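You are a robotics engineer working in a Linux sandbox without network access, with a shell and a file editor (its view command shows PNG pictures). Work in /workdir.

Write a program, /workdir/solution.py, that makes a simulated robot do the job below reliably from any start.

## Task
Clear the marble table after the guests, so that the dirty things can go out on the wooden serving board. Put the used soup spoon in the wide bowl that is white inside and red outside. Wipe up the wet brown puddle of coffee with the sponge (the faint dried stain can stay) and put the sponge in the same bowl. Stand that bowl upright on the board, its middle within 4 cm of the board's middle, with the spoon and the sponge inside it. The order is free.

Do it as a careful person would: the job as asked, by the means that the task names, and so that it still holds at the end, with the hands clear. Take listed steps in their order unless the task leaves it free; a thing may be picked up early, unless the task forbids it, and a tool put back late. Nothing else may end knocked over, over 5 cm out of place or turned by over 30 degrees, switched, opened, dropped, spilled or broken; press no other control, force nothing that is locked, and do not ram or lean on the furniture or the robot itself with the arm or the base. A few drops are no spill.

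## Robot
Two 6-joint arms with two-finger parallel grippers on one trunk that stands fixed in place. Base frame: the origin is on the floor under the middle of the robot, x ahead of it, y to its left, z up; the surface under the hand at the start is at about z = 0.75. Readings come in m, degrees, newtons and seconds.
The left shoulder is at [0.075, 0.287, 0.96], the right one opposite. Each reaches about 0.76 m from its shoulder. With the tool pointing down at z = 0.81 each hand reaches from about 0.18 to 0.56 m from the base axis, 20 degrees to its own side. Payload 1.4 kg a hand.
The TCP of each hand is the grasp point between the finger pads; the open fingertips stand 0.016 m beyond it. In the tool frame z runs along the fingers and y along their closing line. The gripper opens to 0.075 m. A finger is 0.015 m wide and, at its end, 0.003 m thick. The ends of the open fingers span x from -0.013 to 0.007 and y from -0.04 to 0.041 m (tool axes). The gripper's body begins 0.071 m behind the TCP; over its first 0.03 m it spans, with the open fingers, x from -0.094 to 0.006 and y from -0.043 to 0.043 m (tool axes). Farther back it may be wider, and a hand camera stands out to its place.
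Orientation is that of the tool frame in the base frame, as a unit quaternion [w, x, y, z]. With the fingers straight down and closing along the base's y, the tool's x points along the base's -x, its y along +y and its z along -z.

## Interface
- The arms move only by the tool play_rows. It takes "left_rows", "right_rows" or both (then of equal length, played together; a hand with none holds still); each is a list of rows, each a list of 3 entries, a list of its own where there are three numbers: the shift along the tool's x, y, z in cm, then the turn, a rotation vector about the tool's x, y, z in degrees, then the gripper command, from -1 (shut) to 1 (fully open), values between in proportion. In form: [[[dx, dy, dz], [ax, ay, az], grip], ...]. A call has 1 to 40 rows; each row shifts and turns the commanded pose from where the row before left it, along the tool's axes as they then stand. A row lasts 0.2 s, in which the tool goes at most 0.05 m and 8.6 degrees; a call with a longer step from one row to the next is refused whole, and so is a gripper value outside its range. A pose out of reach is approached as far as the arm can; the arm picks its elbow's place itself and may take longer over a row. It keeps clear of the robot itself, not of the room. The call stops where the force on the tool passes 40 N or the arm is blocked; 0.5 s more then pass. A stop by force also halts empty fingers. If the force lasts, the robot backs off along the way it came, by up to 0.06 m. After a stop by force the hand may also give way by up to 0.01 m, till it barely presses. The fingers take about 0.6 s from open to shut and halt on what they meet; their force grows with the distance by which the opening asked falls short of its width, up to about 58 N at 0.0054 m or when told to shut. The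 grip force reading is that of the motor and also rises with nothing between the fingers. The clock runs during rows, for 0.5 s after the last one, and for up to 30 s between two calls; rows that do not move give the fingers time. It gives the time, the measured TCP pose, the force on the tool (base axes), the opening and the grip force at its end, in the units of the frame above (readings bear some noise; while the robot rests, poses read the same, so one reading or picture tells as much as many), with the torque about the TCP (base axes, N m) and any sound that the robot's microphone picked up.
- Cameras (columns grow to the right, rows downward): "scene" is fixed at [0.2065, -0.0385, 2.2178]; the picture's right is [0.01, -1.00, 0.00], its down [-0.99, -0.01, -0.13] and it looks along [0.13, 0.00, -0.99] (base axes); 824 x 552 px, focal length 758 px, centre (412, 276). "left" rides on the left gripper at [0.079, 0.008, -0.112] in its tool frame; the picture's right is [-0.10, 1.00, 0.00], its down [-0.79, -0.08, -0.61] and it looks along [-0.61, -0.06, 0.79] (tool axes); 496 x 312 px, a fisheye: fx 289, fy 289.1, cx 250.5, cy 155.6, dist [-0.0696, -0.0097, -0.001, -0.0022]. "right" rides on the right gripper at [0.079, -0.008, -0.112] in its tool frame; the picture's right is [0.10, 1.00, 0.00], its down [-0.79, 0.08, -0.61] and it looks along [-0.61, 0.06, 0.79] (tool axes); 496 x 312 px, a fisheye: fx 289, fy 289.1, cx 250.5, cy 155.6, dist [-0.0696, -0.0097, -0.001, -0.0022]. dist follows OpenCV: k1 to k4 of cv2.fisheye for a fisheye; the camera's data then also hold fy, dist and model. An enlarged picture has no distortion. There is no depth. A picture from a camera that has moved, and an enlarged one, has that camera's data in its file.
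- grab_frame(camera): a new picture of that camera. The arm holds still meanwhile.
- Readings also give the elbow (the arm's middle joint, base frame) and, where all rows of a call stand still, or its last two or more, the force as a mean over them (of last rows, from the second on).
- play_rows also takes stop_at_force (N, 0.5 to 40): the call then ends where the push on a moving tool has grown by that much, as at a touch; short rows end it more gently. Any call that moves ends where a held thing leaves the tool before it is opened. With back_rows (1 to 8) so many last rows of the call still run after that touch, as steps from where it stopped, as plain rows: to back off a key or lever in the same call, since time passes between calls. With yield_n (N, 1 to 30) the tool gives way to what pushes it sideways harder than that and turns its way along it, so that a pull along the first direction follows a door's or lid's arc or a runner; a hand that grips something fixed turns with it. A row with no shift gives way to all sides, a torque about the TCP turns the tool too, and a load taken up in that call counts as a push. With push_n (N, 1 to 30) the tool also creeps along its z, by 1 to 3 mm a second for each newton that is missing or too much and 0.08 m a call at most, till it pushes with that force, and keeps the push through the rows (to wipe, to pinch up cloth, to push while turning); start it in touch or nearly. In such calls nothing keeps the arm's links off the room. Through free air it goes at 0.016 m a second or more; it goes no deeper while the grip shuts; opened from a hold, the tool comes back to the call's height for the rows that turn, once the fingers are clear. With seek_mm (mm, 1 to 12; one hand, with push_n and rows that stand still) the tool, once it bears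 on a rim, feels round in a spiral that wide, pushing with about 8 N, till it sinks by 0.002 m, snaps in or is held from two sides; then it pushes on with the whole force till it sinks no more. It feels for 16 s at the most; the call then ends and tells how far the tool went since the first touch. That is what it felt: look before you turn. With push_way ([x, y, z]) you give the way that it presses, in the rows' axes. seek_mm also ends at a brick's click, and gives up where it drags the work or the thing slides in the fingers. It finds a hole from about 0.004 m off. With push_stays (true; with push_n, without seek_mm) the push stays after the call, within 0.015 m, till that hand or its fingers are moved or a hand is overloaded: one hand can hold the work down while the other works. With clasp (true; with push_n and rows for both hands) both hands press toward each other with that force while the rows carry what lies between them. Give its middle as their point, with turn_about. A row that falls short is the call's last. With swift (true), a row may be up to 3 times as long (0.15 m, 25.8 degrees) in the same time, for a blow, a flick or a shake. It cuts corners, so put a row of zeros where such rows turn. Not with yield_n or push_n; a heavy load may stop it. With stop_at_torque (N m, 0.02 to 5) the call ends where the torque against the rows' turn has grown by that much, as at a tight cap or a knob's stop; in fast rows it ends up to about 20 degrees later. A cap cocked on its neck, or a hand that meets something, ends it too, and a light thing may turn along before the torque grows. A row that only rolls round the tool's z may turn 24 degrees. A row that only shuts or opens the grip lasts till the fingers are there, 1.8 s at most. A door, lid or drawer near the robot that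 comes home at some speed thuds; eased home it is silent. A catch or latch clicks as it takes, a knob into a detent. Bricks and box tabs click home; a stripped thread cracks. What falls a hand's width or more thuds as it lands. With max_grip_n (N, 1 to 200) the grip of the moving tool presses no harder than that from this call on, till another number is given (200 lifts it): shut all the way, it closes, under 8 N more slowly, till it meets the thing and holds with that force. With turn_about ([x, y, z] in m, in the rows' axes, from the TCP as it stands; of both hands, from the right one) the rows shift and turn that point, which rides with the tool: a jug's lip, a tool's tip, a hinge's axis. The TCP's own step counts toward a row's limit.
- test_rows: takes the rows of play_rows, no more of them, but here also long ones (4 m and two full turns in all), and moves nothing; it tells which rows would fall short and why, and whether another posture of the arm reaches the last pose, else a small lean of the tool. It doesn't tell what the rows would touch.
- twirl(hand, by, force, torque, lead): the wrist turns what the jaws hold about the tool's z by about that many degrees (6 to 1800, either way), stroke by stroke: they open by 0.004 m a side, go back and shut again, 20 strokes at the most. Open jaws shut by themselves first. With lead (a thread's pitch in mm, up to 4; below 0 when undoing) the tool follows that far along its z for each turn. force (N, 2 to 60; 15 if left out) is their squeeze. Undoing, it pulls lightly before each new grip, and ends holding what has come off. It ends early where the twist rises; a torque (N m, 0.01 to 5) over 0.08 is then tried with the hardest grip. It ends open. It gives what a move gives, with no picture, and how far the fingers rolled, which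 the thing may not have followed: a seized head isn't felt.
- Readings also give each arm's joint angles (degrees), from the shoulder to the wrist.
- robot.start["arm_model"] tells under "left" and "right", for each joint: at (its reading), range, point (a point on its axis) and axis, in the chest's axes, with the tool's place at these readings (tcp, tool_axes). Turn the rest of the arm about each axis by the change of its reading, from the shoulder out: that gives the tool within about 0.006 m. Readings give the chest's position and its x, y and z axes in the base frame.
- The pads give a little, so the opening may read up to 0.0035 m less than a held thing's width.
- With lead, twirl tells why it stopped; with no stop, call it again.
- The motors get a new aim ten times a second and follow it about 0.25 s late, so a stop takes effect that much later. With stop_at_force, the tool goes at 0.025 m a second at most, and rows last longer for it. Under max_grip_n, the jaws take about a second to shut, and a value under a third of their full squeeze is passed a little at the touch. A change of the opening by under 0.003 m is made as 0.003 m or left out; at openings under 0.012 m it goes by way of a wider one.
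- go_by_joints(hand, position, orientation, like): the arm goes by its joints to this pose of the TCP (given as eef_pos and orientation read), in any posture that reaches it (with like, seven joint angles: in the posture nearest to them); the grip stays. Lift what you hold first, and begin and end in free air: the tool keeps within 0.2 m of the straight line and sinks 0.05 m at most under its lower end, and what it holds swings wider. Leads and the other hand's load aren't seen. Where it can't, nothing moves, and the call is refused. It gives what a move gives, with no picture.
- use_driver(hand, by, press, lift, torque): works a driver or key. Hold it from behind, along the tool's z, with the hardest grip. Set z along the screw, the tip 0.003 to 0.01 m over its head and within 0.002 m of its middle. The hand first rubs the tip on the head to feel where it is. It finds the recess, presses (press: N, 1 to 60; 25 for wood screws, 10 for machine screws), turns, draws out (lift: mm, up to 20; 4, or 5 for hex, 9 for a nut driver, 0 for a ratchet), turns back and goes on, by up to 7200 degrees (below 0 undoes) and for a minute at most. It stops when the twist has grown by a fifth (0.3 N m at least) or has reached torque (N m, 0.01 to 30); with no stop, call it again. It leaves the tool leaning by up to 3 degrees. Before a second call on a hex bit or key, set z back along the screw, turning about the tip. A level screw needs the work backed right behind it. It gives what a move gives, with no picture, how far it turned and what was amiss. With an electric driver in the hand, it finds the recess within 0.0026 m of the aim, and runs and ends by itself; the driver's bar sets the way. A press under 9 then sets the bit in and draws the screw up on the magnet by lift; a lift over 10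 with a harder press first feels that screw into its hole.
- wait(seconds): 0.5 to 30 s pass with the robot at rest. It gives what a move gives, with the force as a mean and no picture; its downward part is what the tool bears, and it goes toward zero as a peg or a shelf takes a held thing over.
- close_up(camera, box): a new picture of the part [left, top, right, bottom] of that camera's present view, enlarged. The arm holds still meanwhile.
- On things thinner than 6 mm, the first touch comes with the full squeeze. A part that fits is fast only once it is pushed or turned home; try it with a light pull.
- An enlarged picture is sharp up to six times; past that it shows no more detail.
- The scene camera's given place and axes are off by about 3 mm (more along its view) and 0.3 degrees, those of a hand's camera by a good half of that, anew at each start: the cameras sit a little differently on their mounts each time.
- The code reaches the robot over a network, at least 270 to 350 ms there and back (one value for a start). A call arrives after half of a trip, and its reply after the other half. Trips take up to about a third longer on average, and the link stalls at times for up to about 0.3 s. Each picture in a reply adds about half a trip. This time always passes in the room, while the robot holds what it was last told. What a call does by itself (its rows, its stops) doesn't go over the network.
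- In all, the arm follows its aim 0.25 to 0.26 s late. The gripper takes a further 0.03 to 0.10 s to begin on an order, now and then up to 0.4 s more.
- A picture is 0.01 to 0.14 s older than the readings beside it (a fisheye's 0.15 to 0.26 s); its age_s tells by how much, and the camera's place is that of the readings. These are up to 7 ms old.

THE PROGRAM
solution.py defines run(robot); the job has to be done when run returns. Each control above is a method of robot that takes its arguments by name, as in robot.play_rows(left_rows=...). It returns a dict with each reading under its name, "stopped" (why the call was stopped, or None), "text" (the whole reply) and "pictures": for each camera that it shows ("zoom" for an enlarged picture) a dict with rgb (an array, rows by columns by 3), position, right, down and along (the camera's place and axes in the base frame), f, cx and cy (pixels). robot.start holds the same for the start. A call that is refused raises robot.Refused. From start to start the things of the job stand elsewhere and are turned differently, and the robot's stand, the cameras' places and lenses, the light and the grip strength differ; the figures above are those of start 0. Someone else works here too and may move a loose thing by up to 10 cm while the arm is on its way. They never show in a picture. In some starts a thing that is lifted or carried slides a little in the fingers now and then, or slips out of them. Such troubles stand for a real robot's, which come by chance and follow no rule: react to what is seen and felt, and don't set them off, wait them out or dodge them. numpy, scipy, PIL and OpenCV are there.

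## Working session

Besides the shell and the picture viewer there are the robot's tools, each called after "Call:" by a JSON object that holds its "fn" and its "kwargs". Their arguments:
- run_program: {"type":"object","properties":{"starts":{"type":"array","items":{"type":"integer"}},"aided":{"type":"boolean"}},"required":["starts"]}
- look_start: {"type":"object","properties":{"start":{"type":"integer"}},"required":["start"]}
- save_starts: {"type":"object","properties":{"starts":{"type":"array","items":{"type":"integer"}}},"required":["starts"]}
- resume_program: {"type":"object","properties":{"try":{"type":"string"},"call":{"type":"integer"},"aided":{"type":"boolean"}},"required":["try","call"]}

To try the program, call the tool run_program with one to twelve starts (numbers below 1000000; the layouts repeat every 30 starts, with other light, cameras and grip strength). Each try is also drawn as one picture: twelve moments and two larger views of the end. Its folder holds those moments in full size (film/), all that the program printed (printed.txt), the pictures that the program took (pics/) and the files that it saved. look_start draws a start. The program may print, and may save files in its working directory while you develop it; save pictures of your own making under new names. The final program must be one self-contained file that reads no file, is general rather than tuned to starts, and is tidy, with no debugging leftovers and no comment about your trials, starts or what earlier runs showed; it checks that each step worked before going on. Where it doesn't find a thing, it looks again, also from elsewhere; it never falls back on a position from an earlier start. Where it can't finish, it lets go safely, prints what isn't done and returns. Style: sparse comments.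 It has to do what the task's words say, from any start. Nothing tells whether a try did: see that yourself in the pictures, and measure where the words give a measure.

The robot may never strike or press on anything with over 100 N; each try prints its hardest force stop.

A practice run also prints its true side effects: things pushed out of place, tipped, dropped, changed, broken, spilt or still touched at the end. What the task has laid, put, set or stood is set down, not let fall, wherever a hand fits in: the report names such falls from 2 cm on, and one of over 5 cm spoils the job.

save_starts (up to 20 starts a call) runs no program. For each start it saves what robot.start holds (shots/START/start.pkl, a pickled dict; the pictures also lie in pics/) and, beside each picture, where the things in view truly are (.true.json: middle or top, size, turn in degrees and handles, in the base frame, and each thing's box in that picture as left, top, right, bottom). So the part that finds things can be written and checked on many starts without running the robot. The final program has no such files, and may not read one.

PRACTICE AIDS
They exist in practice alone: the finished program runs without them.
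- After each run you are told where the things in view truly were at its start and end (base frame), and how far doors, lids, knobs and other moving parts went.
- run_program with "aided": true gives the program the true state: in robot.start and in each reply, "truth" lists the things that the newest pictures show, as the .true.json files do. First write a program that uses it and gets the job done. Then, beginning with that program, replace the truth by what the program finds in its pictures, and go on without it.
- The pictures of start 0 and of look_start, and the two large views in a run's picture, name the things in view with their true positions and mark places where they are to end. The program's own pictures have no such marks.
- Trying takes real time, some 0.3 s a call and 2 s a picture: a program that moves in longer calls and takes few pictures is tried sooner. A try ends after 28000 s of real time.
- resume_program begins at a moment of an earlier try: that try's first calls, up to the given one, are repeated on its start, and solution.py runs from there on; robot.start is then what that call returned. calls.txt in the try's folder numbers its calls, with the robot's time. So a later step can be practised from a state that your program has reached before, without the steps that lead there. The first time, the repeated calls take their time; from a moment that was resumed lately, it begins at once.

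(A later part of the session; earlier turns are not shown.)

```bash
cd /workdir && cat src/e_job.py
```

```text
# ---------------------------------------------------------------- looking

SURE = {'bowl': 0.55, 'board': 0.5, 'sponge': 0.55, 'spoon': 0.5}
ROOM = {'bowl': 0.11, 'sponge': 0.07, 'spoon': 0.1}
MIDDLE, SPAN = np.array([0.55, 0.0, TABLE]), 0.45
LOOKOUTS = ((0.27, 0.15, 1.015), (0.4, 0.25, 0.97))
CENTRED = 0.03


class Scene:
    """What the cameras tell about the table."""

    def __init__(self, robot):
        self.robot = robot
        self.arms = {hand: Arm(robot, hand) for hand in SIDE}
        self.things, self.forms, self.inside = {}, {}, set()
        self.overview, self.table = None, None
        self.spill, self.coffee = None, None

    def picture(self, camera):
        cam = self.robot.grab_frame(camera=camera)['pictures'][camera]
        return Picture(cam, [arm.balls() for arm in self.arms.values()])

    def enlarged(self, point, half):
        corners = self.overview.project(point + np.array([[x, y, 0] for x, y in product((-half, half), repeat=2)]))
        box = np.clip([corners.min(0), corners.max(0)], 0, self.table.shape[::-1]).astype(int).ravel().tolist()
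        cam = self.robot.close_up(camera='scene', box=box)['pictures']['zoom']
        return Picture(cam, [arm.balls() for arm in self.arms.values()])

    def park(self):
        for arm in self.arms.values():
            arm.park(self.things)

    def survey(self):
        """Looks at everything anew, and from the hands too if something is missing."""
        self.park()
        self.overview = self.picture('scene')
        self.table = self.overview.table()
        self.things, self.inside = {}, set()
        self.look(self.overview)
        for (x, y, z), hand in product(LOOKOUTS, SIDE):
            if len(self.things) < 4 or self.spill is None:
                arm = self.arms[hand]
                arm.opening = OPEN
                arm.travel(Pose((x, y * SIDE[hand], z), DOWN), self.things)
                picture = self.picture(hand)
                self.park()
                self.look(picture)
        if self.spill is not None:
            close = self.enlarged(self.spill, 0.1)
            patches = [patch for area, patch in close.coffee(self.spill, 0.12, ~close.covered(self.things, 12))
                       if area > 8e-6]
            self.coffee = np.vstack(patches) if patches else None

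    def look(self, picture):
        """Adds those of the missing things that the picture shows."""
        things, table = self.things, picture.table()
        bowl, sure = (None, 0) if 'bowl' in things else picture.bowl(MIDDLE + 0.009 * UP, SPAN)
        if sure > SURE['bowl']:
            things['bowl'] = bowl
        self.find(picture, 'board', table & ~picture.covered(things, 3))
        if sure > SURE['bowl']:
            self.look_into_bowl()
        for name in ('sponge', 'spoon'):
            if self.find(picture, name, table & ~picture.covered(things, 3, 'board')):
                things[name].p[2] = self.support(things[name].p)
        if self.spill is None:
            area, patch = best_of(picture.coffee(MIDDLE, SPAN, table & ~picture.covered(things, 3)))[:2]
            if area > 3e-4:
                self.spill = patch.mean(0)

    def find(self, picture, name, where, centre=MIDDLE, half=SPAN):
        """Looks for a missing thing in each form that it may take."""
        if name in self.things:
            return False
        evidence, found = picture.evidence(name, where), []
        for form in (form for form in SHAPES if form.startswith(name)):
            pose, sure = picture.search(form, evidence, centre, half)
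            if sure > SURE[name]:
                found.append((picture.votes(form, pose, evidence).sum(), form, pose))
        if found:
            _, self.forms[name], self.things[name] = best_of(found)
        return bool(found)

    def look_into_bowl(self):
        bowl = self.things['bowl']
        close = self.enlarged(bowl.p + 0.07 * UP, 0.11)
        self.things['bowl'] = bowl = close.bowl(np.r_[bowl.p[:2], self.support(bowl.p)], 0.02)[0]
        azimuth, contrast = close.handle(bowl)
        if contrast > 0.08:
            self.things['spoon'] = spoon_in_bowl(bowl, azimuth)
            self.inside.add('spoon')
        if self.find(close, 'sponge', close.covered({'bowl': bowl}, 0), bowl.p + 0.045 * UP, 0.05):
            self.inside.add('sponge')

    def sight(self, arm, name, expected, half, part=(0, 0, 0.045)):
        """Where the hand's own camera sees a thing, which may differ by centimetres from the scene camera."""
        picture = self.picture(arm.hand)
        if name == 'bowl':
            pose, sure = picture.bowl(self.things['bowl'].p, 0.046, arm.pose.p)
            seen = expected + (pose.carry(expected.R @ part) - expected.carry(np.array(part)))
            return seen if sure > (0.25 if arm.held else 0.38) and apart(seen.p, expected.p) < half else None
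        yaws = expected.yaw + np.radians(np.arange(-24, 25, 6))
        evidence = cv2.GaussianBlur(picture.evidence(name), (0, 0), 3 if name == 'sponge' else 0.1)
        pose, sure = picture.search(self.forms[name], evidence, expected.p, half, yaws)
        return pose if sure > (0.45 if name == 'sponge' else 0.1) else None

    def board_is_gone(self):
        picture = self.picture('scene')
        votes = picture.votes('board', self.things['board'], picture.evidence('board'))
        return np.mean(votes < 0) > max(0.04, 0.35 * np.mean(votes > 0))

    def bowl_is_gone(self):
        known = self.things['bowl']
        pose, sure = self.picture('scene').bowl(known.p, 0.12)
        if sure < 0.45 or apart(pose.p, known.p) < 0.015:
            return False
        for name in ('bowl', *self.inside):
            self.things[name] += pose.p - known.p
        return True

    def support(self, point):
        if 'board' not in self.things:
            return TABLE
        x, y, _ = self.things['board'].inverse().carry(point)
        return BOARD_TOP if abs(x / 0.16) ** 2.8 + abs(y / 0.077) ** 2.8 < 1 else TABLE

    def is_free(self, point, name):
        """Whether the thing has room to stand on the bare table there."""
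        others = Obstacles(self.things, [name, *self.inside]).tree.data
        return (np.linalg.norm(others[:, :2] - point[:2], axis=1).min() > ROOM[name]
                and (self.spill is None or apart(point, self.spill) > 1.6 * ROOM[name])
                and self.overview.from_above(self.table, np.array(point), 0.075, 0.015)[0].min() > 0.5)

    def sponge_size(self):
        """Half its length, half its width and its height, as it lies."""
        return SHAPES[self.forms['sponge']][0].max(0)

    def lies_out(self, name):
        return name in self.things and name not in self.inside

    def is_centred(self):
        things = self.things
        return 'bowl' in things and 'board' in things and apart(things['bowl'].p, things['board'].p) < CENTRED

    def undone(self):
        done = {'put the spoon in the bowl': 'spoon' in self.inside,
                'wipe up the puddle': self.spill is not None and self.coffee is None,
                'put the sponge in the bowl': 'sponge' in self.inside,
                'stand the bowl on the middle of the board': self.is_centred()}
        return [step for step in done if not done[step]]


# ---------------------------------------------------------------- the job

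BOWL_WEIGHT = 5.0


class Job(Scene):
    def __init__(self, robot):
        super().__init__(robot)
        self.doubted = set()

    def approach(self, arm, name, grasp, opening, way, far, near, slack):
        """Comes up to a thing, aiming anew by the hand's camera until the jaws are in line; gives the tool's goal."""
        pose = self.things[name]
        arm.opening = opening
        arm.travel(pose @ grasp + (far + 0.03) * way, self.things)
        if name == 'bowl' and self.bowl_is_gone():
            raise Setback('the bowl is not where it was')
        for distance in (far, near, near, near, near):
            arm.line(pose @ grasp + distance * way)
            arm.take_up_lag()
            seen = self.sight(arm, name, pose, 0.055 if distance == far else 0.02, grasp.p)
            if seen is None or (apart(seen.p, pose.p) > 0.035 and name not in self.doubted):
                self.doubted.add(name)
                raise Setback(f'the {name} is not where it was')
            pose = seen if posture(arm.hand, seen @ grasp)[1] > 0.004 else Pose(seen.p, pose.R)
            aim = pose @ grasp + distance * way
            if distance == near and abs((aim.p - arm.pose.p) @ aim.R[:, 1]) < slack:
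                break
        return pose @ grasp

    def close_on(self, arm, name, grasp, force, widths):
        """Gives the hand's offset from where the scene camera would have put it."""
        arm.jaws(0.0, max_grip_n=force)
        if not widths[0] < arm.width < widths[1]:
            raise Setback(f'the fingers missed the {name}')
        arm.held, arm.grasp, arm.source = name, grasp, arm.goal
        return arm.goal.p - (self.things[name] @ grasp).p

    def let_go(self, arm, opening, there):
        self.things[arm.held] = there
        arm.held = None
        arm.jaws(opening, max_grip_n=200)

    def set_down(self, arm, there, offset, opening, above=0.012, slack=0.0):
        """Lowers the held thing till it bears, takes some pressure off it again and lets go."""
        name, goal = arm.held, there @ arm.grasp + offset
        arm.line(goal + (above + 0.012) * UP, 0.012)
        arm.take_up_lag()
        arm.line(arm.touch_down(goal, above, 0.026) + slack * UP)
        if slack and arm.pose.p[2] > arm.goal.p[2] + 0.005:
            arm.line(arm.goal + (arm.goal.p[2] - arm.pose.p[2]) * UP)
        self.let_go(arm, opening, there)
        arm.line(arm.goal + 0.03 * UP, 0.004)
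        arm.line(arm.goal + 0.06 * UP)
        if name == 'sponge':
            arm.jaws(0.0, max_grip_n=8)
            if arm.width > 0.006:
                arm.held = name
                raise Setback('the sponge clings to the fingers')

    def ease_of_filling(self, bowl):
        things = {name: pose for name, pose in self.things.items() if name not in self.inside} | {'bowl': bowl}
        eases = [0.0 if self.coffee is not None and apart(bowl.p, self.spill) < 0.17 else 1.0]
        for name in filter(self.lies_out, INTO_BOWL):
            if apart(things[name].p, bowl.p) < ROOM[name] + 0.1:
                eases.append(plan_pick(things, name, things[name], uses_of(things, name))[0])
            if min(eases) > POSSIBLE:
                eases.append(best_of(uses_of(things, name, INTO_BOWL[name]))[0])
        return min(eases)

    def place_for_bowl(self):
        """The board's middle, unless the bowl has yet to be filled and cannot be there."""
        bowl = self.things['bowl']
        spots = [standing(x, y, TABLE) for x, y in product(np.arange(0.33, 0.6, 0.05), np.arange(-0.3, 0.31, 0.05))]
        spots = [spot for spot in spots if self.is_free(spot.p, 'bowl')]
        places = [bowl] + sorted(spots, key=lambda spot: apart(spot.p, bowl.p))
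        if 'board' in self.things and not self.is_centred():
            places.insert(0, standing(*self.things['board'].p[:2], BOARD_TOP))
        return next((place for place in places if self.ease_of_filling(place) > (0.15 if place is bowl else 0.35)),
                    places[0])

    def place_bowl(self):
        if 'bowl' not in self.things:
            return False
        bowl, place = self.things['bowl'], self.place_for_bowl()
        if place is bowl:
            return False
        ease, hand, grasp, there = plan_bowl(self.things, self.inside, place.p)
        if ease < -0.2:
            return False
        arm, opening = self.arms[hand], BOWL_JAWS['sponge' in self.inside]
        arm.line(self.approach(arm, 'bowl', grasp, opening, -(bowl @ grasp).R[:, 2], 0.085, 0.06, 0.006), 0.012)
        offset = self.close_on(arm, 'bowl', grasp, 200, (0.003, 0.02))
        arm.bear(BOWL_WEIGHT)
        width = arm.width

        def carry_to(place):
            goal = standing(*place.p[:2], BOARD_TOP + 0.034, place.yaw) + offset
            start = arm.goal @ grasp.inverse()
            start.p[2] = goal.p[2]
            for pose in start.steps_to(goal, 0.05):
                # The wall thickens toward the rim, so a growing width tells how far the bowl has slid down.
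                slid = np.clip(20 * (arm.width - width), 0, 0.04)
                arm.line(pose @ grasp + slid * UP, 0.0125)

        carry_to(bowl)
        arm.take_up_lag()
        carry_to(there)
        if there.p[2] > TABLE and self.board_is_gone():
            there = bowl
            carry_to(there)
        arm.trim = np.zeros(6)
        arm.line(there @ grasp + offset + 0.005 * UP, 0.006)
        arm.follow([there @ grasp + offset] * 6, 0.0)
        for name in self.inside:
            self.things[name] = there @ bowl.inverse() @ self.things[name]
        self.let_go(arm, opening, there)
        arm.line(arm.goal.back(0.1))
        return True

    def take(self, name, hand, grasp):
        """Picks up the spoon or the sponge; gives the arm and its offset."""
        arm = self.arms[hand]
        if name == 'spoon':
            goal = self.approach(arm, name, grasp, JAWS[name], UP, 0.05, 0.028, 0.006)
            arm.line(arm.touch_down(goal, 0.002, 0.02) + -0.002 * UP)
            offset = self.close_on(arm, name, grasp, 25, (0.0015, 0.016))
        else:
            top = self.sponge_size()[2]
            goal = self.approach(arm, name, grasp, JAWS[name], UP, top + 0.04, top + 0.005, 0.0015)
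            touch = arm.touch_down(goal + -0.009 * UP, 0.002, 0.02)
            if touch.p[2] > goal.p[2] + 0.013:
                raise Setback('a finger came down on the sponge')
            arm.line(touch + 0.009 * UP)
            offset = self.close_on(arm, name, grasp, 12, (0.006, 0.062))
        arm.line(arm.goal + 0.035 * UP, 0.01)
        return arm, offset

    def lay_aside(self, arm, offset, uses):
        """Lays the held thing on a free spot from which it is easily taken for one of the uses."""
        name, uses = arm.held, sorted(uses, key=lambda use: -use[0])[:12]
        obstacles, balls = Obstacles(self.things, [name]), holding(name, arm.grasp, JAWS[name])
        plans = [(-0.1, self.things[name])]
        for point in product(np.arange(0.3, 0.52, 0.04), np.arange(-0.2, 0.34, 0.04), [TABLE]):
            for yaw in around(8) if self.is_free(point, name) else ():
                there = standing(*point, yaw)
                ease = obstacles.ease(arm.hand, there @ arm.grasp, balls)
                if ease > EASY:
                    ease = 0.2 * ease + plan_pick(self.things, name, there, uses)[0]
                    plans.append((ease - 0.3 * apart(point, arm.goal.p), there))
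        there = best_of(plans)[1]
        arm.travel(there @ arm.grasp + offset + 0.04 * UP, self.things, 0.025)
        self.set_down(arm, there, offset, JAWS[name])

    def draw_sponge_near(self):
        ease, hand, press, shift = plan_drag(self.things, self.sponge_size(), self.is_free)
        if ease < POSSIBLE:
            return False
        arm = self.arms[hand]
        goal = self.approach(arm, 'sponge', press, 0.0, UP, 0.045, 0.025, 0.006)
        arm.line(goal, 0.008)
        arm.bear(-3.0)
        arm.line(goal + shift, 0.01)
        arm.bear(0.0)
        arm.line(arm.goal + 0.05 * UP)
        self.things['sponge'] += shift
        return True

    def use(self, name, uses, action):
        """Takes a thing and acts with it or, if it lies badly for that, only moves it; gives False if neither works."""
        things = self.things
        plain, direct = (plan_pick(things, name, things[name], each) for each in (uses_of(things, name), uses))
        if uses and name == 'sponge' and plain[0] < EASY and self.draw_sponge_near():
            return True
        best = min(plain[0], best_of(uses)[0])
        if best < POSSIBLE:
            return False
        if direct[0] < min(0.25, best / 2):
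            self.lay_aside(*self.take(name, *plain[1:3]), uses)
        else:
            action(*self.take(name, *direct[1:3]), direct[3])
        return True

    def lower_into_bowl(self, arm, _, there):
        bowl = self.things['bowl']
        arm.travel(there @ arm.grasp + 0.1 * UP, self.things, 0.025)
        arm.line(there @ arm.grasp + 0.08 * UP)
        arm.take_up_lag()
        if self.bowl_is_gone():
            raise Setback('the bowl is not where it was')
        seen = self.sight(arm, 'bowl', bowl, 0.04) or bowl
        arm.line(there @ arm.grasp + (seen.p - bowl.p) + 0.055 * UP, 0.012)
        arm.take_up_lag()
        seen = self.sight(arm, 'bowl', seen, 0.025) or seen
        opening, slack = (OPEN, 0.009) if arm.held == 'sponge' else (0.028, 0.0)
        self.set_down(arm, there, seen.p - bowl.p, opening, 0.036, slack)

    def rub(self, arm, offset, corners):
        corners = [corner @ arm.grasp + offset for corner in corners]
        arm.travel(corners[0] + 0.04 * UP, self.things, 0.025)
        arm.line(corners[0] + 0.02 * UP)
        arm.take_up_lag()
        rise = arm.touch_down(corners[0], 0.006, 0.02).p - corners[0].p
        arm.follow([corners[0] + rise] * 4, -5.0)
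        for corner in corners[1:]:
            arm.line(corner + rise, 0.012)
        arm.bear(0.0)
        arm.line(arm.goal + 0.035 * UP, 0.01)
        self.lay_aside(arm, offset, self.ways_into_bowl('sponge') or uses_of(self.things, 'sponge'))

    def ways_into_bowl(self, name):
        return uses_of(self.things, name, INTO_BOWL[name]) if 'bowl' in self.things else []

    def put_spoon(self):
        return self.lies_out('spoon') and self.use('spoon', self.ways_into_bowl('spoon'), self.lower_into_bowl)

    def wipe(self):
        return (self.coffee is not None and self.lies_out('sponge')
                and self.use('sponge', uses_of(self.things, 'sponge', plan_wipe, self.coffee), self.rub))

    def put_sponge(self):
        return self.lies_out('sponge') and self.use('sponge', self.ways_into_bowl('sponge'), self.lower_into_bowl)

    def recover(self, arm):
        """Puts back what the hand still holds, and draws the hand clear."""
        try:
            if arm.held == 'bowl' and arm.width > 0.003:
                below = arm.goal + (arm.source.p[2] - arm.goal.p[2]) * UP
                arm.line(arm.touch_down(below, max(arm.goal.p[2] - below.p[2], 0), 0.02))
            elif arm.held and arm.width > 0.0015:
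                arm.line(arm.goal + 0.02 * UP)
                arm.travel(arm.source + 0.04 * UP, self.things, 0.025)
                self.set_down(arm, arm.source @ arm.grasp.inverse(), np.zeros(3), OPEN)
        except Setback as setback:
            print(setback)
        arm.held = None
        if arm.pose.p[2] < 0.93:
            if arm.width > 0.0015:
                arm.jaws(min(arm.width + 0.03, OPEN), max_grip_n=200)
            arm.follow(arm.goal.steps_to(arm.goal.back(0.06) + 0.02 * UP, 0.015), 0.0)


def run(robot):
    job = Job(robot)
    tries = dict.fromkeys((job.place_bowl, job.put_spoon, job.wipe, job.put_sponge), 7)
    upset = False
    for _ in range(32):
        step = None
        try:
            for arm in job.arms.values() if upset else ():
                job.recover(arm)
            upset = False
            job.survey()
            for step in tries:
                if tries[step] > 0 and step():
                    break
            else:
                break
        except (Setback, robot.Refused) as setback:
            print(setback)
            upset = True
        if step:
            tries[step] -= 1
    undone = job.undone()
    print('Not done: ' + '; '.join(undone) if undone else 'All done.')
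```

```bash
cd /workdir && cat src/d_plan.py src/z_spy.py build.sh log.sh last.sh
```

```text
# ---------------------------------------------------------------- planning
# A plan starts with its ease: 1 leaves room to spare, 0 or less cannot be done.

EASY, POSSIBLE = 0.4, 0.05
BOWL_JAWS = (0.046, 0.036)


def grasps_from_above(tip, pitches, cost=0.0):
    """Tool poses in a thing's frame that close across its length, the fingertips at a point; with their costs."""
    return [(Pose(tip, rz(flip) @ ry(-pitch) @ DOWN).back(0.016), cost + 0.22 * abs(pitch))
            for flip, pitch in product((0, np.pi), np.radians(pitches))]


GRASPS = {'spoon': grasps_from_above((-0.02, 0, 0.001), range(-20, 31, 10))
          + grasps_from_above((-0.04, 0, 0.001), range(-20, 31, 10), 0.1),
          'sponge': grasps_from_above((0, 0, 0.009), range(-15, 31, 15))}
JAWS = {'spoon': 0.05, 'sponge': OPEN}


def uses_of(things, name, planner=lambda *_: (1.0, None), *given):
    """The hands and grasps with which a planner finds a way, once the thing is held."""
    plans = [(planner(things, hand, grasp, *given)[:2], cost, hand, grasp)
             for hand, (grasp, cost) in product(SIDE, GRASPS[name])]
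    return [(ease - cost, cost, hand, grasp, plan) for (ease, plan), cost, hand, grasp in plans if ease > POSSIBLE]


def plan_pick(things, name, pose, uses):
    """Hand, grasp and plan of the use for which a thing is best taken from a pose."""
    obstacles, balls = Obstacles(things, [name]), hand_balls(JAWS[name])
    return best_of((min(ease, *(obstacles.ease(hand, pose @ grasp + h * UP, balls) - cost for h in (0, 0.05))),
                    hand, grasp, plan) for ease, cost, hand, grasp, plan in uses)


def pinch(azimuth, sign, depth):
    out, wall = heading(azimuth), np.radians(35)
    z, x = -out * np.sin(wall) - UP * np.cos(wall), sign * np.cross(UP, out)
    return Pose(RIM_HEIGHT * UP + 0.096 * out + depth * z + 0.008 * x, np.column_stack([x, np.cross(z, x), z]))


def plan_bowl(things, inside, place):
    """Hand, grasp in the bowl's frame, and the bowl's pose at its new place."""
    bowl, balls = things['bowl'], hand_balls(BOWL_JAWS['sponge' in inside])
    before, after = Obstacles(things, ['bowl']), Obstacles(things, ['bowl', *inside])
    plans = []
    for hand, azimuth, sign, depth in product(SIDE, around(24), (1, -1), (0.036, 0.028)):
        grasp = pinch(azimuth, sign, depth)
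        ease = min(before.ease(hand, (bowl @ grasp).back(d), balls) for d in (0.01, 0.045, 0.08))
        for turn in np.radians(np.arange(-60, 61, 15)) if ease > 0 else ():
            there = standing(*place, bowl.yaw + turn)
            ways = [there @ grasp + 0.008 * UP, there @ grasp + 0.05 * UP, bowl @ grasp + 0.06 * UP]
            twist = abs(posture(hand, ways[0])[0][5] - posture(hand, ways[2])[0][5])
            slant = sum(abs(posture(hand, pose)[0][4]) for pose in ways[1:])
            reach = apart(foot(hand), bowl.p) + apart(foot(hand), place)
            strain = 0.1 * (slant + twist) + 0.2 * (reach - 1) + 30 * (0.036 - depth)
            plans.append((min(ease, *(after.ease(hand, pose, balls) for pose in ways)) - strain, hand, grasp, there))
    return best_of(plans)


def spoon_in_bowl(bowl, azimuth, slope=39, roll=0.0):
    """The spoon with its head on the bowl's floor and its handle toward the rim."""
    R = rz(azimuth + np.pi) @ ry(np.radians(slope)) @ rx(roll)
    return Pose(bowl.p + 0.023 * UP - R @ (0.066, 0, 0.008), R)


def plan_spoon_in_bowl(things, hand, grasp):
    obstacles, balls = Obstacles({'bowl': things['bowl']}), hand_balls(0.028)
    plans = []
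    for azimuth, slope, roll in product(around(16), (43, 49), (0, -0.35, 0.35)):
        there = spoon_in_bowl(things['bowl'], azimuth, slope, roll)
        ease = min(obstacles.ease(hand, there @ grasp + h * UP, balls) for h in (0, 0.08))
        plans.append((ease - 0.3 * abs(roll), there))
    return best_of(plans)


def plan_sponge_in_bowl(things, hand, grasp):
    """The sponge's pose deep in the bowl, beside the spoon's handle."""
    bowl, spoon = things['bowl'], things.get('spoon')
    obstacles, balls = Obstacles(things, ['sponge']), hand_balls(0.07)
    handle = heading(spoon.yaw + np.pi) if spoon and apart(spoon.p, bowl.p) < 0.08 else np.zeros(3)
    outward = heading(np.arctan2(*(bowl.p - foot(hand))[1::-1]))
    plans = []
    for yaw, tilt in product(around(24), (0, 0.2, 0.4)):
        R = Rotation.from_rotvec(tilt * np.cross(outward, UP)).as_matrix() @ rz(yaw)
        there = Pose(bowl.p + 0.045 * UP - 0.01 * handle, R)
        ease = min(obstacles.ease(hand, there @ grasp + h * UP, balls) for h in (0.01, 0.07))
        plans.append((ease - 0.4 * tilt - 0.3 * abs(handle @ heading(yaw)), there))
    return best_of(plans)


INTO_BOWL = {'spoon': plan_spoon_in_bowl, 'sponge': plan_sponge_in_bowl}


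def plan_wipe(things, hand, grasp, coffee):
    """The sponge's poses at the corners of a zigzag that covers the coffee."""
    obstacles, balls = Obstacles(things, ['sponge']), holding('sponge', grasp, 0.04)
    plans = []
    for yaw in around(24):
        local = coffee @ rz(yaw)
        low, high = local.min(0), local.max(0)
        middle, spread = (low[0] + high[0]) / 2, max((high[0] - low[0]) / 2 - 0.015, 0.008)
        lanes = np.linspace(middle - spread, middle + spread, int(2 * spread / 0.03) + 2)
        ends = [low[1] - 0.035, high[1] + 0.035]
        corners = [standing(*(rz(yaw) @ (a, b, TABLE)), yaw)
                   for k, a in enumerate(lanes) for b in ends[::-1 if k % 2 else 1]]
        twist = np.abs(posture(hand, corners[0] @ grasp)[0][4:]).sum()
        plans.append((min(obstacles.ease(hand, c @ grasp, balls) for c in corners) - 0.1 * twist, corners))
    return best_of(plans)


def plan_drag(things, size, is_free):
    """Hand, the pose of its shut fingers on the sponge's far edge, and the shift that brings it within reach."""
    sponge, uses = things['sponge'], uses_of(things, 'sponge')
    hand = min(SIDE, key=lambda hand: apart(foot(hand), sponge.p))
    obstacles, balls = Obstacles(things, ['sponge']), hand_balls(0.0)
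    azimuth = np.arctan2(*(sponge.p - foot(hand))[1::-1])
    shifts = [-d * heading(azimuth + a) for d, a in product(np.arange(0.04, 0.27, 0.02), np.linspace(-0.9, 0.9, 7))]
    shifts = [(plan_pick(things, 'sponge', sponge + shift, uses)[0] - 1.5 * np.linalg.norm(shift), shift)
              for shift in shifts if is_free(sponge.p + shift, 'sponge')
              and all(obstacles.tree.query(sponge.p + shift * t)[0] > 0.06 for t in (0.4, 0.7, 1))]
    gain, shift = best_of(shifts)[:2]
    plans = []
    for roll, tilt, beyond in product(np.radians([-90, -60, 60, 90]), np.radians([20, 30, 40, 50, 60]),
                                      (0.008, -0.008, -0.02)) if gain > 0 else ():
        away = -shift / np.linalg.norm(shift)
        edge = (size[:2] / (np.abs(away @ sponge.R)[:2] + 1e-6)).min()
        tip = sponge.p + (edge + beyond) * away + size[2] * UP
        press = Pose(tip, rz(azimuth) @ ry(-tilt) @ rz(roll) @ DOWN).back(0.016)
        ease = min(obstacles.ease(hand, press + move, balls) for move in (0, 0.05 * UP, shift / 2, shift))
        plans.append((min(ease, 0.6) - 0.2 * tilt + 10 * beyond, hand, sponge.inverse() @ press, shift))
    return best_of(plans)


# ---- development only
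import sys, pickle, inspect, time as _time
_run = run
class Spy:
    def __init__(self, robot):
        self._r = robot; self.start = robot.start; self.Refused = robot.Refused; self.n = 0; self.truth = {}; self.frames = []; self.t = 0; self.shown = {}; self.last = robot.start
    def __getattr__(self, name):
        f = getattr(self._r, name)
        def call(**kw):
            r = f(**kw); self.n += 1; self.t = r.get('time', self.t)
            if 'time' in r: self.last = r
            if r.get('pictures'):
                self.truth = {t['name'].split()[-1] + ('_top' if 'top' in t else ''): t for t in r.get('truth', [])}
                who = [s.function for s in inspect.stack()[2:5]]
                self.frames.append(dict(n=self.n, who=who, cam=list(r['pictures'].values())[0], truth=self.truth, last={k: v for k, v in self.last.items() if k not in ('pictures', 'arm_model')},
                                        things={k: (v.p, v.R) for k, v in JOB.things.items()} if JOB else {}))
                now = {k: f'{k}{_f(v["centre"], 1000)}' + (f't{v["tilt"]}y{v["yaw"]:.0f}' if 'tilt' in v else f'top{v.get("top_z")}') for k, v in self.truth.items() if 'centre' in v}
                new = [v for k, v in now.items() if self.shown.get(k) != v]; self.shown.update(now)
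                print(f'#{self.n} pic {list(r["pictures"])[0]} {who[0]}', *new)
            extra = {k: v for k, v in r.items() if 'sound' in k or 'heard' in k or 'short' in k}
            if extra: print('   !', extra)
            return r
        return call
JOB = None
def _wrap(cls, name, after):
    f = getattr(cls, name)
    def g(self, *a, **k):
        try:
            out = f(self, *a, **k)
        except Setback as e:
            after(self, a, k, e); raise
        after(self, a, k, out); return out
    setattr(cls, name, g)
def _f(v, k=1, d=0): return '[' + ' '.join(f'{x * k:.{d}f}' for x in v) + ']'
def _moved(A, a, k, out):
    s = A.robot; who = [(x.function, x.lineno) for x in inspect.stack()[2:6] if x.function != 'g']
    e = Rotation.from_matrix(A.pose.R @ A.goal.R.T).as_rotvec(degrees=True)
    dq = np.degrees(posture(A.hand, A.pose)[0] - posture(A.hand, A.sent)[0])
    print(f'#{s.n} {s.t:.0f}s {A.hand[0]} {who[0][0]}<{who[1][0]} p{_f(A.pose.p, 1000)} err{_f(A.pose.p - A.goal.p, 1000)} rot{_f(e, 1, 1)} F{_f(s.last[A.hand + "_ft_force"])} w{A.width * 1000:.1f} g{s.last[A.hand + "_grip_force"]:.0f}', out or '')
_wrap(Arm, 'follow', _moved)
def _seen(J, a, k, out):
    print('== survey', {n: (_f(p.p, 1000), round(np.degrees(p.yaw))) for n, p in J.things.items()}, 'in', J.inside or '', 'coffee', None if J.coffee is None else len(J.coffee), J.forms.get('sponge'), '\n  ', *SURES, out or ''); SURES.clear()
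SURES = []
_wrap(Scene, 'survey', _seen)
def _found(P, a, k, out):
    who = inspect.stack()[2].function
    if who in ('sight', 'bowl_is_gone'):
        print(f'   found {_f(out[0].p, 1000)} yaw {np.degrees(out[0].yaw):.0f} shift {_f(out[0].p[:2] - np.array(a[2 if isinstance(a[0], str) else 0])[:2], 1000)} sure {out[1]:.2f}')
    else:
        SURES.append(f"{a[0].replace('sponge on ', '') if isinstance(a[0], str) else 'bowl'}:{out[1]:.2f}")
_wrap(Picture, 'search', _found)
_wrap(Picture, 'bowl', _found)
_wrap(Picture, 'handle', lambda P, a, k, out: SURES.append(f'handle:{out[1]:.2f}'))
_wrap(Scene, 'board_is_gone', lambda P, a, k, out: print('   board gone', out))
_init = Job.__init__
def _new(self, robot):
    global JOB
    _init(self, robot); JOB = self
Job.__init__ = _new
for _n in ('plan_bowl', 'plan_pick', 'plan_drag'):
    def _mk(f, n):
        def g(*a):
            t = _time.process_time(); out = f(*a)
            if n != 'plan_pick' or 'use' in (sys._getframe(1).f_code.co_name, sys._getframe(2).f_code.co_name) and sys._getframe(1).f_code.co_name in ('use', '<genexpr>'):
                print(f'-- {n} {a[1] if n == "plan_pick" else ""} ease {out[0]:.2f} {out[1]} {_time.process_time() - t:.1f}s', f'uses {len(a[3])} best {best_of(a[3])[0]:.2f}' if n == 'plan_pick' else '')
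            return out
        return g
    globals()[_n] = _mk(globals()[_n], _n)
def run(robot):
    s = Spy(robot)
    try:
        _run(s)
    finally:
        print('\n' + '.' * 2500)
        pickle.dump(s.frames, open('frames.pkl', 'wb'))
#!/bin/bash
cd /workdir
if [ "$1" = final ]; then cat src/[a-e]_*.py > solution.py; else cat src/[a-e]_*.py src/z_spy.py > solution.py; fi
python3 -c "import solution"
#!/bin/bash
# usage: log.sh start [pattern]  -> condensed log of the newest run
d=$(/workdir/last.sh $1); echo $d
if [ -n "$2" ]; then grep -v '^\.\.\.' $d/printed.txt | grep -E "$2" | cut -c1-230; else grep -v '^\.\.\.' $d/printed.txt | cut -c1-200; fi
#!/bin/bash
# usage: last.sh start -> folder of the newest run on that start
ls -d /workdir/runs/*_start$1 | tail -1
```

```bash
cd /workdir && cat src/b_vision.py
```

```text
# ---------------------------------------------------------------- vision

def tints(rgb):
    f = np.log(rgb.astype(np.float32) + 4)
    return np.stack([f[..., 0] - f[..., 1], f[..., 2] - f[..., 1], f[..., 1]], -1)


def disc(radius):
    return cv2.getStructuringElement(cv2.MORPH_ELLIPSE, (2 * int(radius) + 1,) * 2)


def draw(canvas, parts):
    for part in parts:
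        cv2.fillConvexPoly(canvas, cv2.convexHull(np.round(part * 16).astype(np.int32)), 1, shift=4)
    return canvas


class Picture:
    """A camera picture, with its colours taken relative to the marble's."""

    def __init__(self, cam, arms=()):
        self.cam = cam
        self.rgb = cv2.GaussianBlur(cam['rgb'], (0, 0), 0.6)
        tint = tints(self.rgb)
        olive = (tint[..., 1] < -0.15) & (np.abs(tint[..., 0]) < 0.22) & (tint[..., 2] > np.log(45))
        marble = np.median(tint[olive], 0) if olive.mean() > 0.03 else (0.0, -0.29, 4.8)
        self.red, self.blue, self.light = np.moveaxis(tint - marble, -1, 0)
        self.marble = (np.abs(self.red) < 0.24) & (np.abs(self.blue + 0.05) < 0.18) & (self.light > -0.9)
        self.seen = np.ones(olive.shape, np.uint8)
        for centres, radii in arms:
            ahead = (centres - cam['position']) @ cam['along'] > 0.04
            sizes = radii * cam['f'] / np.linalg.norm(centres - cam['position'], axis=1)
            for at, size in zip(self.project(centres[ahead]), sizes[ahead]):
                cv2.circle(self.seen, (int(at[0]), int(at[1])), int(1.1 * size + 6), 0, -1)

    def project(self, points):
        cam = self.cam
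        d = points - cam['position']
        x, y, z = d @ cam['right'], d @ cam['down'], d @ cam['along']
        if cam.get('model') != 'fisheye':
            return np.stack([cam['cx'] + cam['f'] * x / z, cam['cy'] + cam['f'] * y / z], -1)
        r = np.hypot(x, y) + 1e-9
        t = np.minimum(np.arctan2(r, z), 1.3)
        t = t * np.polyval([*cam['dist'][::-1], 1], t * t)
        return np.stack([cam['cx'] + cam['f'] * t * x / r, cam['cy'] + cam['fy'] * t * y / r], -1)

    def from_above(self, image, centre, half, cell, tilt=np.eye(3)):
        """An image laid onto a level (or tilted) plane: its cells' values and places."""
        t = np.arange(-half, half + cell / 2, cell)
        places = centre + t[None, :, None] * tilt[:, 0] + t[:, None, None] * tilt[:, 1]
        at = self.project(places).astype(np.float32)
        return cv2.remap(image.astype(np.float32), at[..., 0], at[..., 1], cv2.INTER_LINEAR), places

    def covered(self, things, margin, but=None):
        parts = [self.project(things[name].carry(part)) for name in things if name != but for part in SHAPES[name]]
        return cv2.dilate(draw(np.zeros_like(self.seen), parts), disc(margin)) > 0

    def table(self):
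        count, labels, stats, _ = cv2.connectedComponentsWithStats(
            cv2.morphologyEx(self.marble.astype(np.uint8), cv2.MORPH_OPEN, disc(3)))
        areas = stats[:, cv2.CC_STAT_AREA] * (np.arange(count) > 0)
        wide = np.isin(labels, np.flatnonzero(areas > 0.1 * areas.max()))
        return draw(np.zeros_like(self.seen), [np.argwhere(wide)[:, ::-1]] if wide.any() else []) > 0

    def evidence(self, name, where=True):
        """For each pixel: 1 looks like the thing, -1 cannot be it, 0 does not tell."""
        red, blue, light = self.red, self.blue, self.light
        if name == 'board':
            like, unlike = (red > 0.27) & (blue < 0.25) & (light < -0.5) | (light < -0.9), self.marble
        elif name == 'sponge':
            foam = (blue > 0.42) & (blue < 0.85) & (red < -0.2) & (light > -1.5)
            like, unlike = foam | (red < -0.36) & (light > -1.7), red > -0.25
        else:
            scale = self.cam['f'] / (self.cam['position'][2] - TABLE)
            odd = tints(self.rgb) - tints(cv2.medianBlur(self.rgb, 2 * min(int(0.04 * scale), 50) + 1))
            like = ((odd[..., 1] > 0.11) | (np.abs(odd[..., 2]) > 0.3)) & (red > -0.3) & (blue > 0.08)
            unlike = ~like
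        return (like.astype(np.float32) - (unlike & ~like)) * (self.seen & where)

    def votes(self, name, pose, evidence):
        parts = [self.project(pose.carry(part)) for part in SHAPES[name]]
        low = np.maximum(np.vstack(parts).min(0).astype(int), 0)
        high = np.maximum(np.vstack(parts).max(0).astype(int) + 2, low)
        window = evidence[low[1]:high[1], low[0]:high[0]]
        if not window.size:
            return np.zeros(1)
        return window[draw(np.zeros(window.shape, np.uint8), [part - low for part in parts]) > 0]

    def fit(self, name, guess, evidence, step=0.008):
        """Slides and turns the thing's outline onto the evidence; gives its pose and how well it agrees."""
        moves = np.array(list(product((0, -1, 1), (0, -1, 1), (0, -12, 12))))
        pose = guess
        while step > 0.0004:
            near = [Pose(pose.p + (x, y, 0), rz(turn) @ pose.R) for x, y, turn in step * moves]
            k = np.argmax([self.votes(name, each, evidence).sum() for each in near])
            pose, step = near[k], step if k else step / 2
        votes = self.votes(name, pose, evidence)
        return pose, votes.sum() / max(np.abs(votes).sum(), 0.25 * len(votes), 1)

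    def search(self, name, evidence, centre, half, yaws=None):
        """Finds a thing whose middle lies in a square of the table."""
        cell, n = {'spoon': (0.003, 36), 'board': (0.006, 33)}.get(name, (0.004, 20))
        plan, places = self.from_above(evidence, centre + SHAPES[name][0][:, 2].mean() * UP, half + n * cell, cell)
        found = []
        for yaw in yaws if yaws is not None else around(60) if name == 'spoon' else around(24) / 2:
            parts = [(part @ rz(yaw).T)[:, :2] / cell + n for part in SHAPES[name]]
            shape = draw(np.zeros((2 * n + 1,) * 2, np.float32), parts)
            fringe = cv2.dilate(shape, disc(5)) - cv2.dilate(shape, disc(2))
            score = (cv2.matchTemplate(plan, shape / shape.sum(), cv2.TM_CCORR)
                     - cv2.matchTemplate(np.maximum(plan, 0), fringe / fringe.sum(), cv2.TM_CCORR))
            found.append((score.max(), *places[n:-n, n:-n].reshape(-1, 3)[score.argmax(), :2], yaw))
        _, x, y, yaw = max(found)
        return self.fit(name, standing(x, y, centre[2], yaw), evidence, 0.004)

    def bowl(self, guess, half, pivot=None):
        """Finds the bowl's rim, a round edge with white or sponge inside; gives the bowl's pose and how well it shows.

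        With a pivot, the camera may be off in height and tilted about that point."""
        pale = np.clip((self.blue - 0.17) / 0.07, 0, 1) * (self.red < 0.2) * (self.blue < 0.85)
        inner = np.where(self.evidence('sponge') > 0, 1, pale) * np.where(self.light > -0.35, 1, 0.6)
        inner = np.where(inner > 0, inner, -1 - np.clip(6 * (self.red - 0.2), 0, 2)) * self.seen
        colours = np.dstack([2 * self.red, 2 * self.blue, self.light, self.seen, inner])
        cell, rim = 0.002, guess + RIM_HEIGHT * UP
        pivot, doubt = (rim, 0) if pivot is None else (pivot, 30)
        y, x = np.mgrid[-55:56, -55:56] * cell
        off, angle = np.hypot(x, y) - (RIM_RADIUS - 0.0015), np.arctan2(y, x)
        step = -np.sign(off) * np.clip(1 - np.abs(off) / 0.012, 0, 1)
        step = np.where(step > 0, step / step[step > 0].sum(), -step / step[step < 0].sum()) / 2
        line = np.clip(1 - np.abs(off - 0.001) / 0.004, 0, 1)
        ring = np.dstack([step, *(0.8 * line / line.sum() * f(2 * angle) for f in (np.cos, np.sin))]).astype(np.float32)

        def match(error):
            tilt = rx(0.1 * error[0]) @ ry(0.1 * error[1])
            centre = pivot + tilt @ (rim - pivot) + 0.018 * error[2] * UP
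            plan, places = self.from_above(colours, centre, half + 0.11, cell, tilt)
            gy, gx = np.gradient(plan[..., :3], axis=(0, 1))
            weight = (cv2.erode(plan[..., 3], disc(2)) > 0.99) / ((gx ** 2 + gy ** 2).sum(-1) + 0.03 ** 2)
            layers = np.dstack([plan[..., 4], weight * (gx ** 2 - gy ** 2).sum(-1), weight * (2 * gx * gy).sum(-1)])
            places = places[55:-55, 55:-55].reshape(-1, 3)
            score = cv2.matchTemplate(layers, ring, cv2.TM_CCORR).ravel() - doubt * ((places - centre) ** 2).sum(1)
            return score.max() - 0.015 * error @ error, error, Pose(places[score.argmax()] - RIM_HEIGHT * tilt[:, 2], tilt)

        found = [match(np.array(error)) for error in product(np.linspace(-1, 1, 5) if doubt else [0], repeat=3)]
        moves = np.vstack([list(product((-1, 1), repeat=3)), np.eye(3), -np.eye(3)])
        for span in (0.3, 0.15, 0.08) if doubt else ():
            found = sorted(found, key=lambda each: -each[0])[:6]
            found += [match(error + span * move) for _, error, _ in found for move in moves]
        sure, _, pose = best_of(found)
        return pose, sure

    def handle(self, bowl):
        """The direction in which a narrow thing crosses the bowl's white wall, and its contrast."""
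        rings = [loop(bowl_radius(h), bowl_radius(h), h, n=180) for h in np.linspace(0.045, 0.074, 10)]
        at = self.project(bowl.p + np.array(rings)).astype(np.float32)
        sponge = cv2.dilate((self.evidence('sponge') > 0).astype(np.uint8), disc(8))
        light, hidden = (cv2.remap(image, at[..., 0], at[..., 1], cv2.INTER_LINEAR) for image in (self.light, sponge))
        odd = np.abs(light - median_filter(light, (1, 21), mode='wrap')) * (hidden == 0)
        contrast = np.percentile(uniform_filter1d(odd, 5, mode='wrap'), 65, axis=0)
        return around(180)[contrast.argmax()], contrast.max()

    def coffee(self, centre, half, where):
        """The patches of coffee in a square of the table, largest first: their areas and points."""
        cell = half / 150
        plan, places = self.from_above((self.red > 0.22) & (self.blue < -0.2) & where, centre, half, cell)
        count, labels = cv2.connectedComponents((plan > 0.5).astype(np.uint8))
        patches = sorted((places[labels == k] for k in range(1, count)), key=len, reverse=True)
        return [(len(patch) * cell ** 2, patch) for patch in patches]
```

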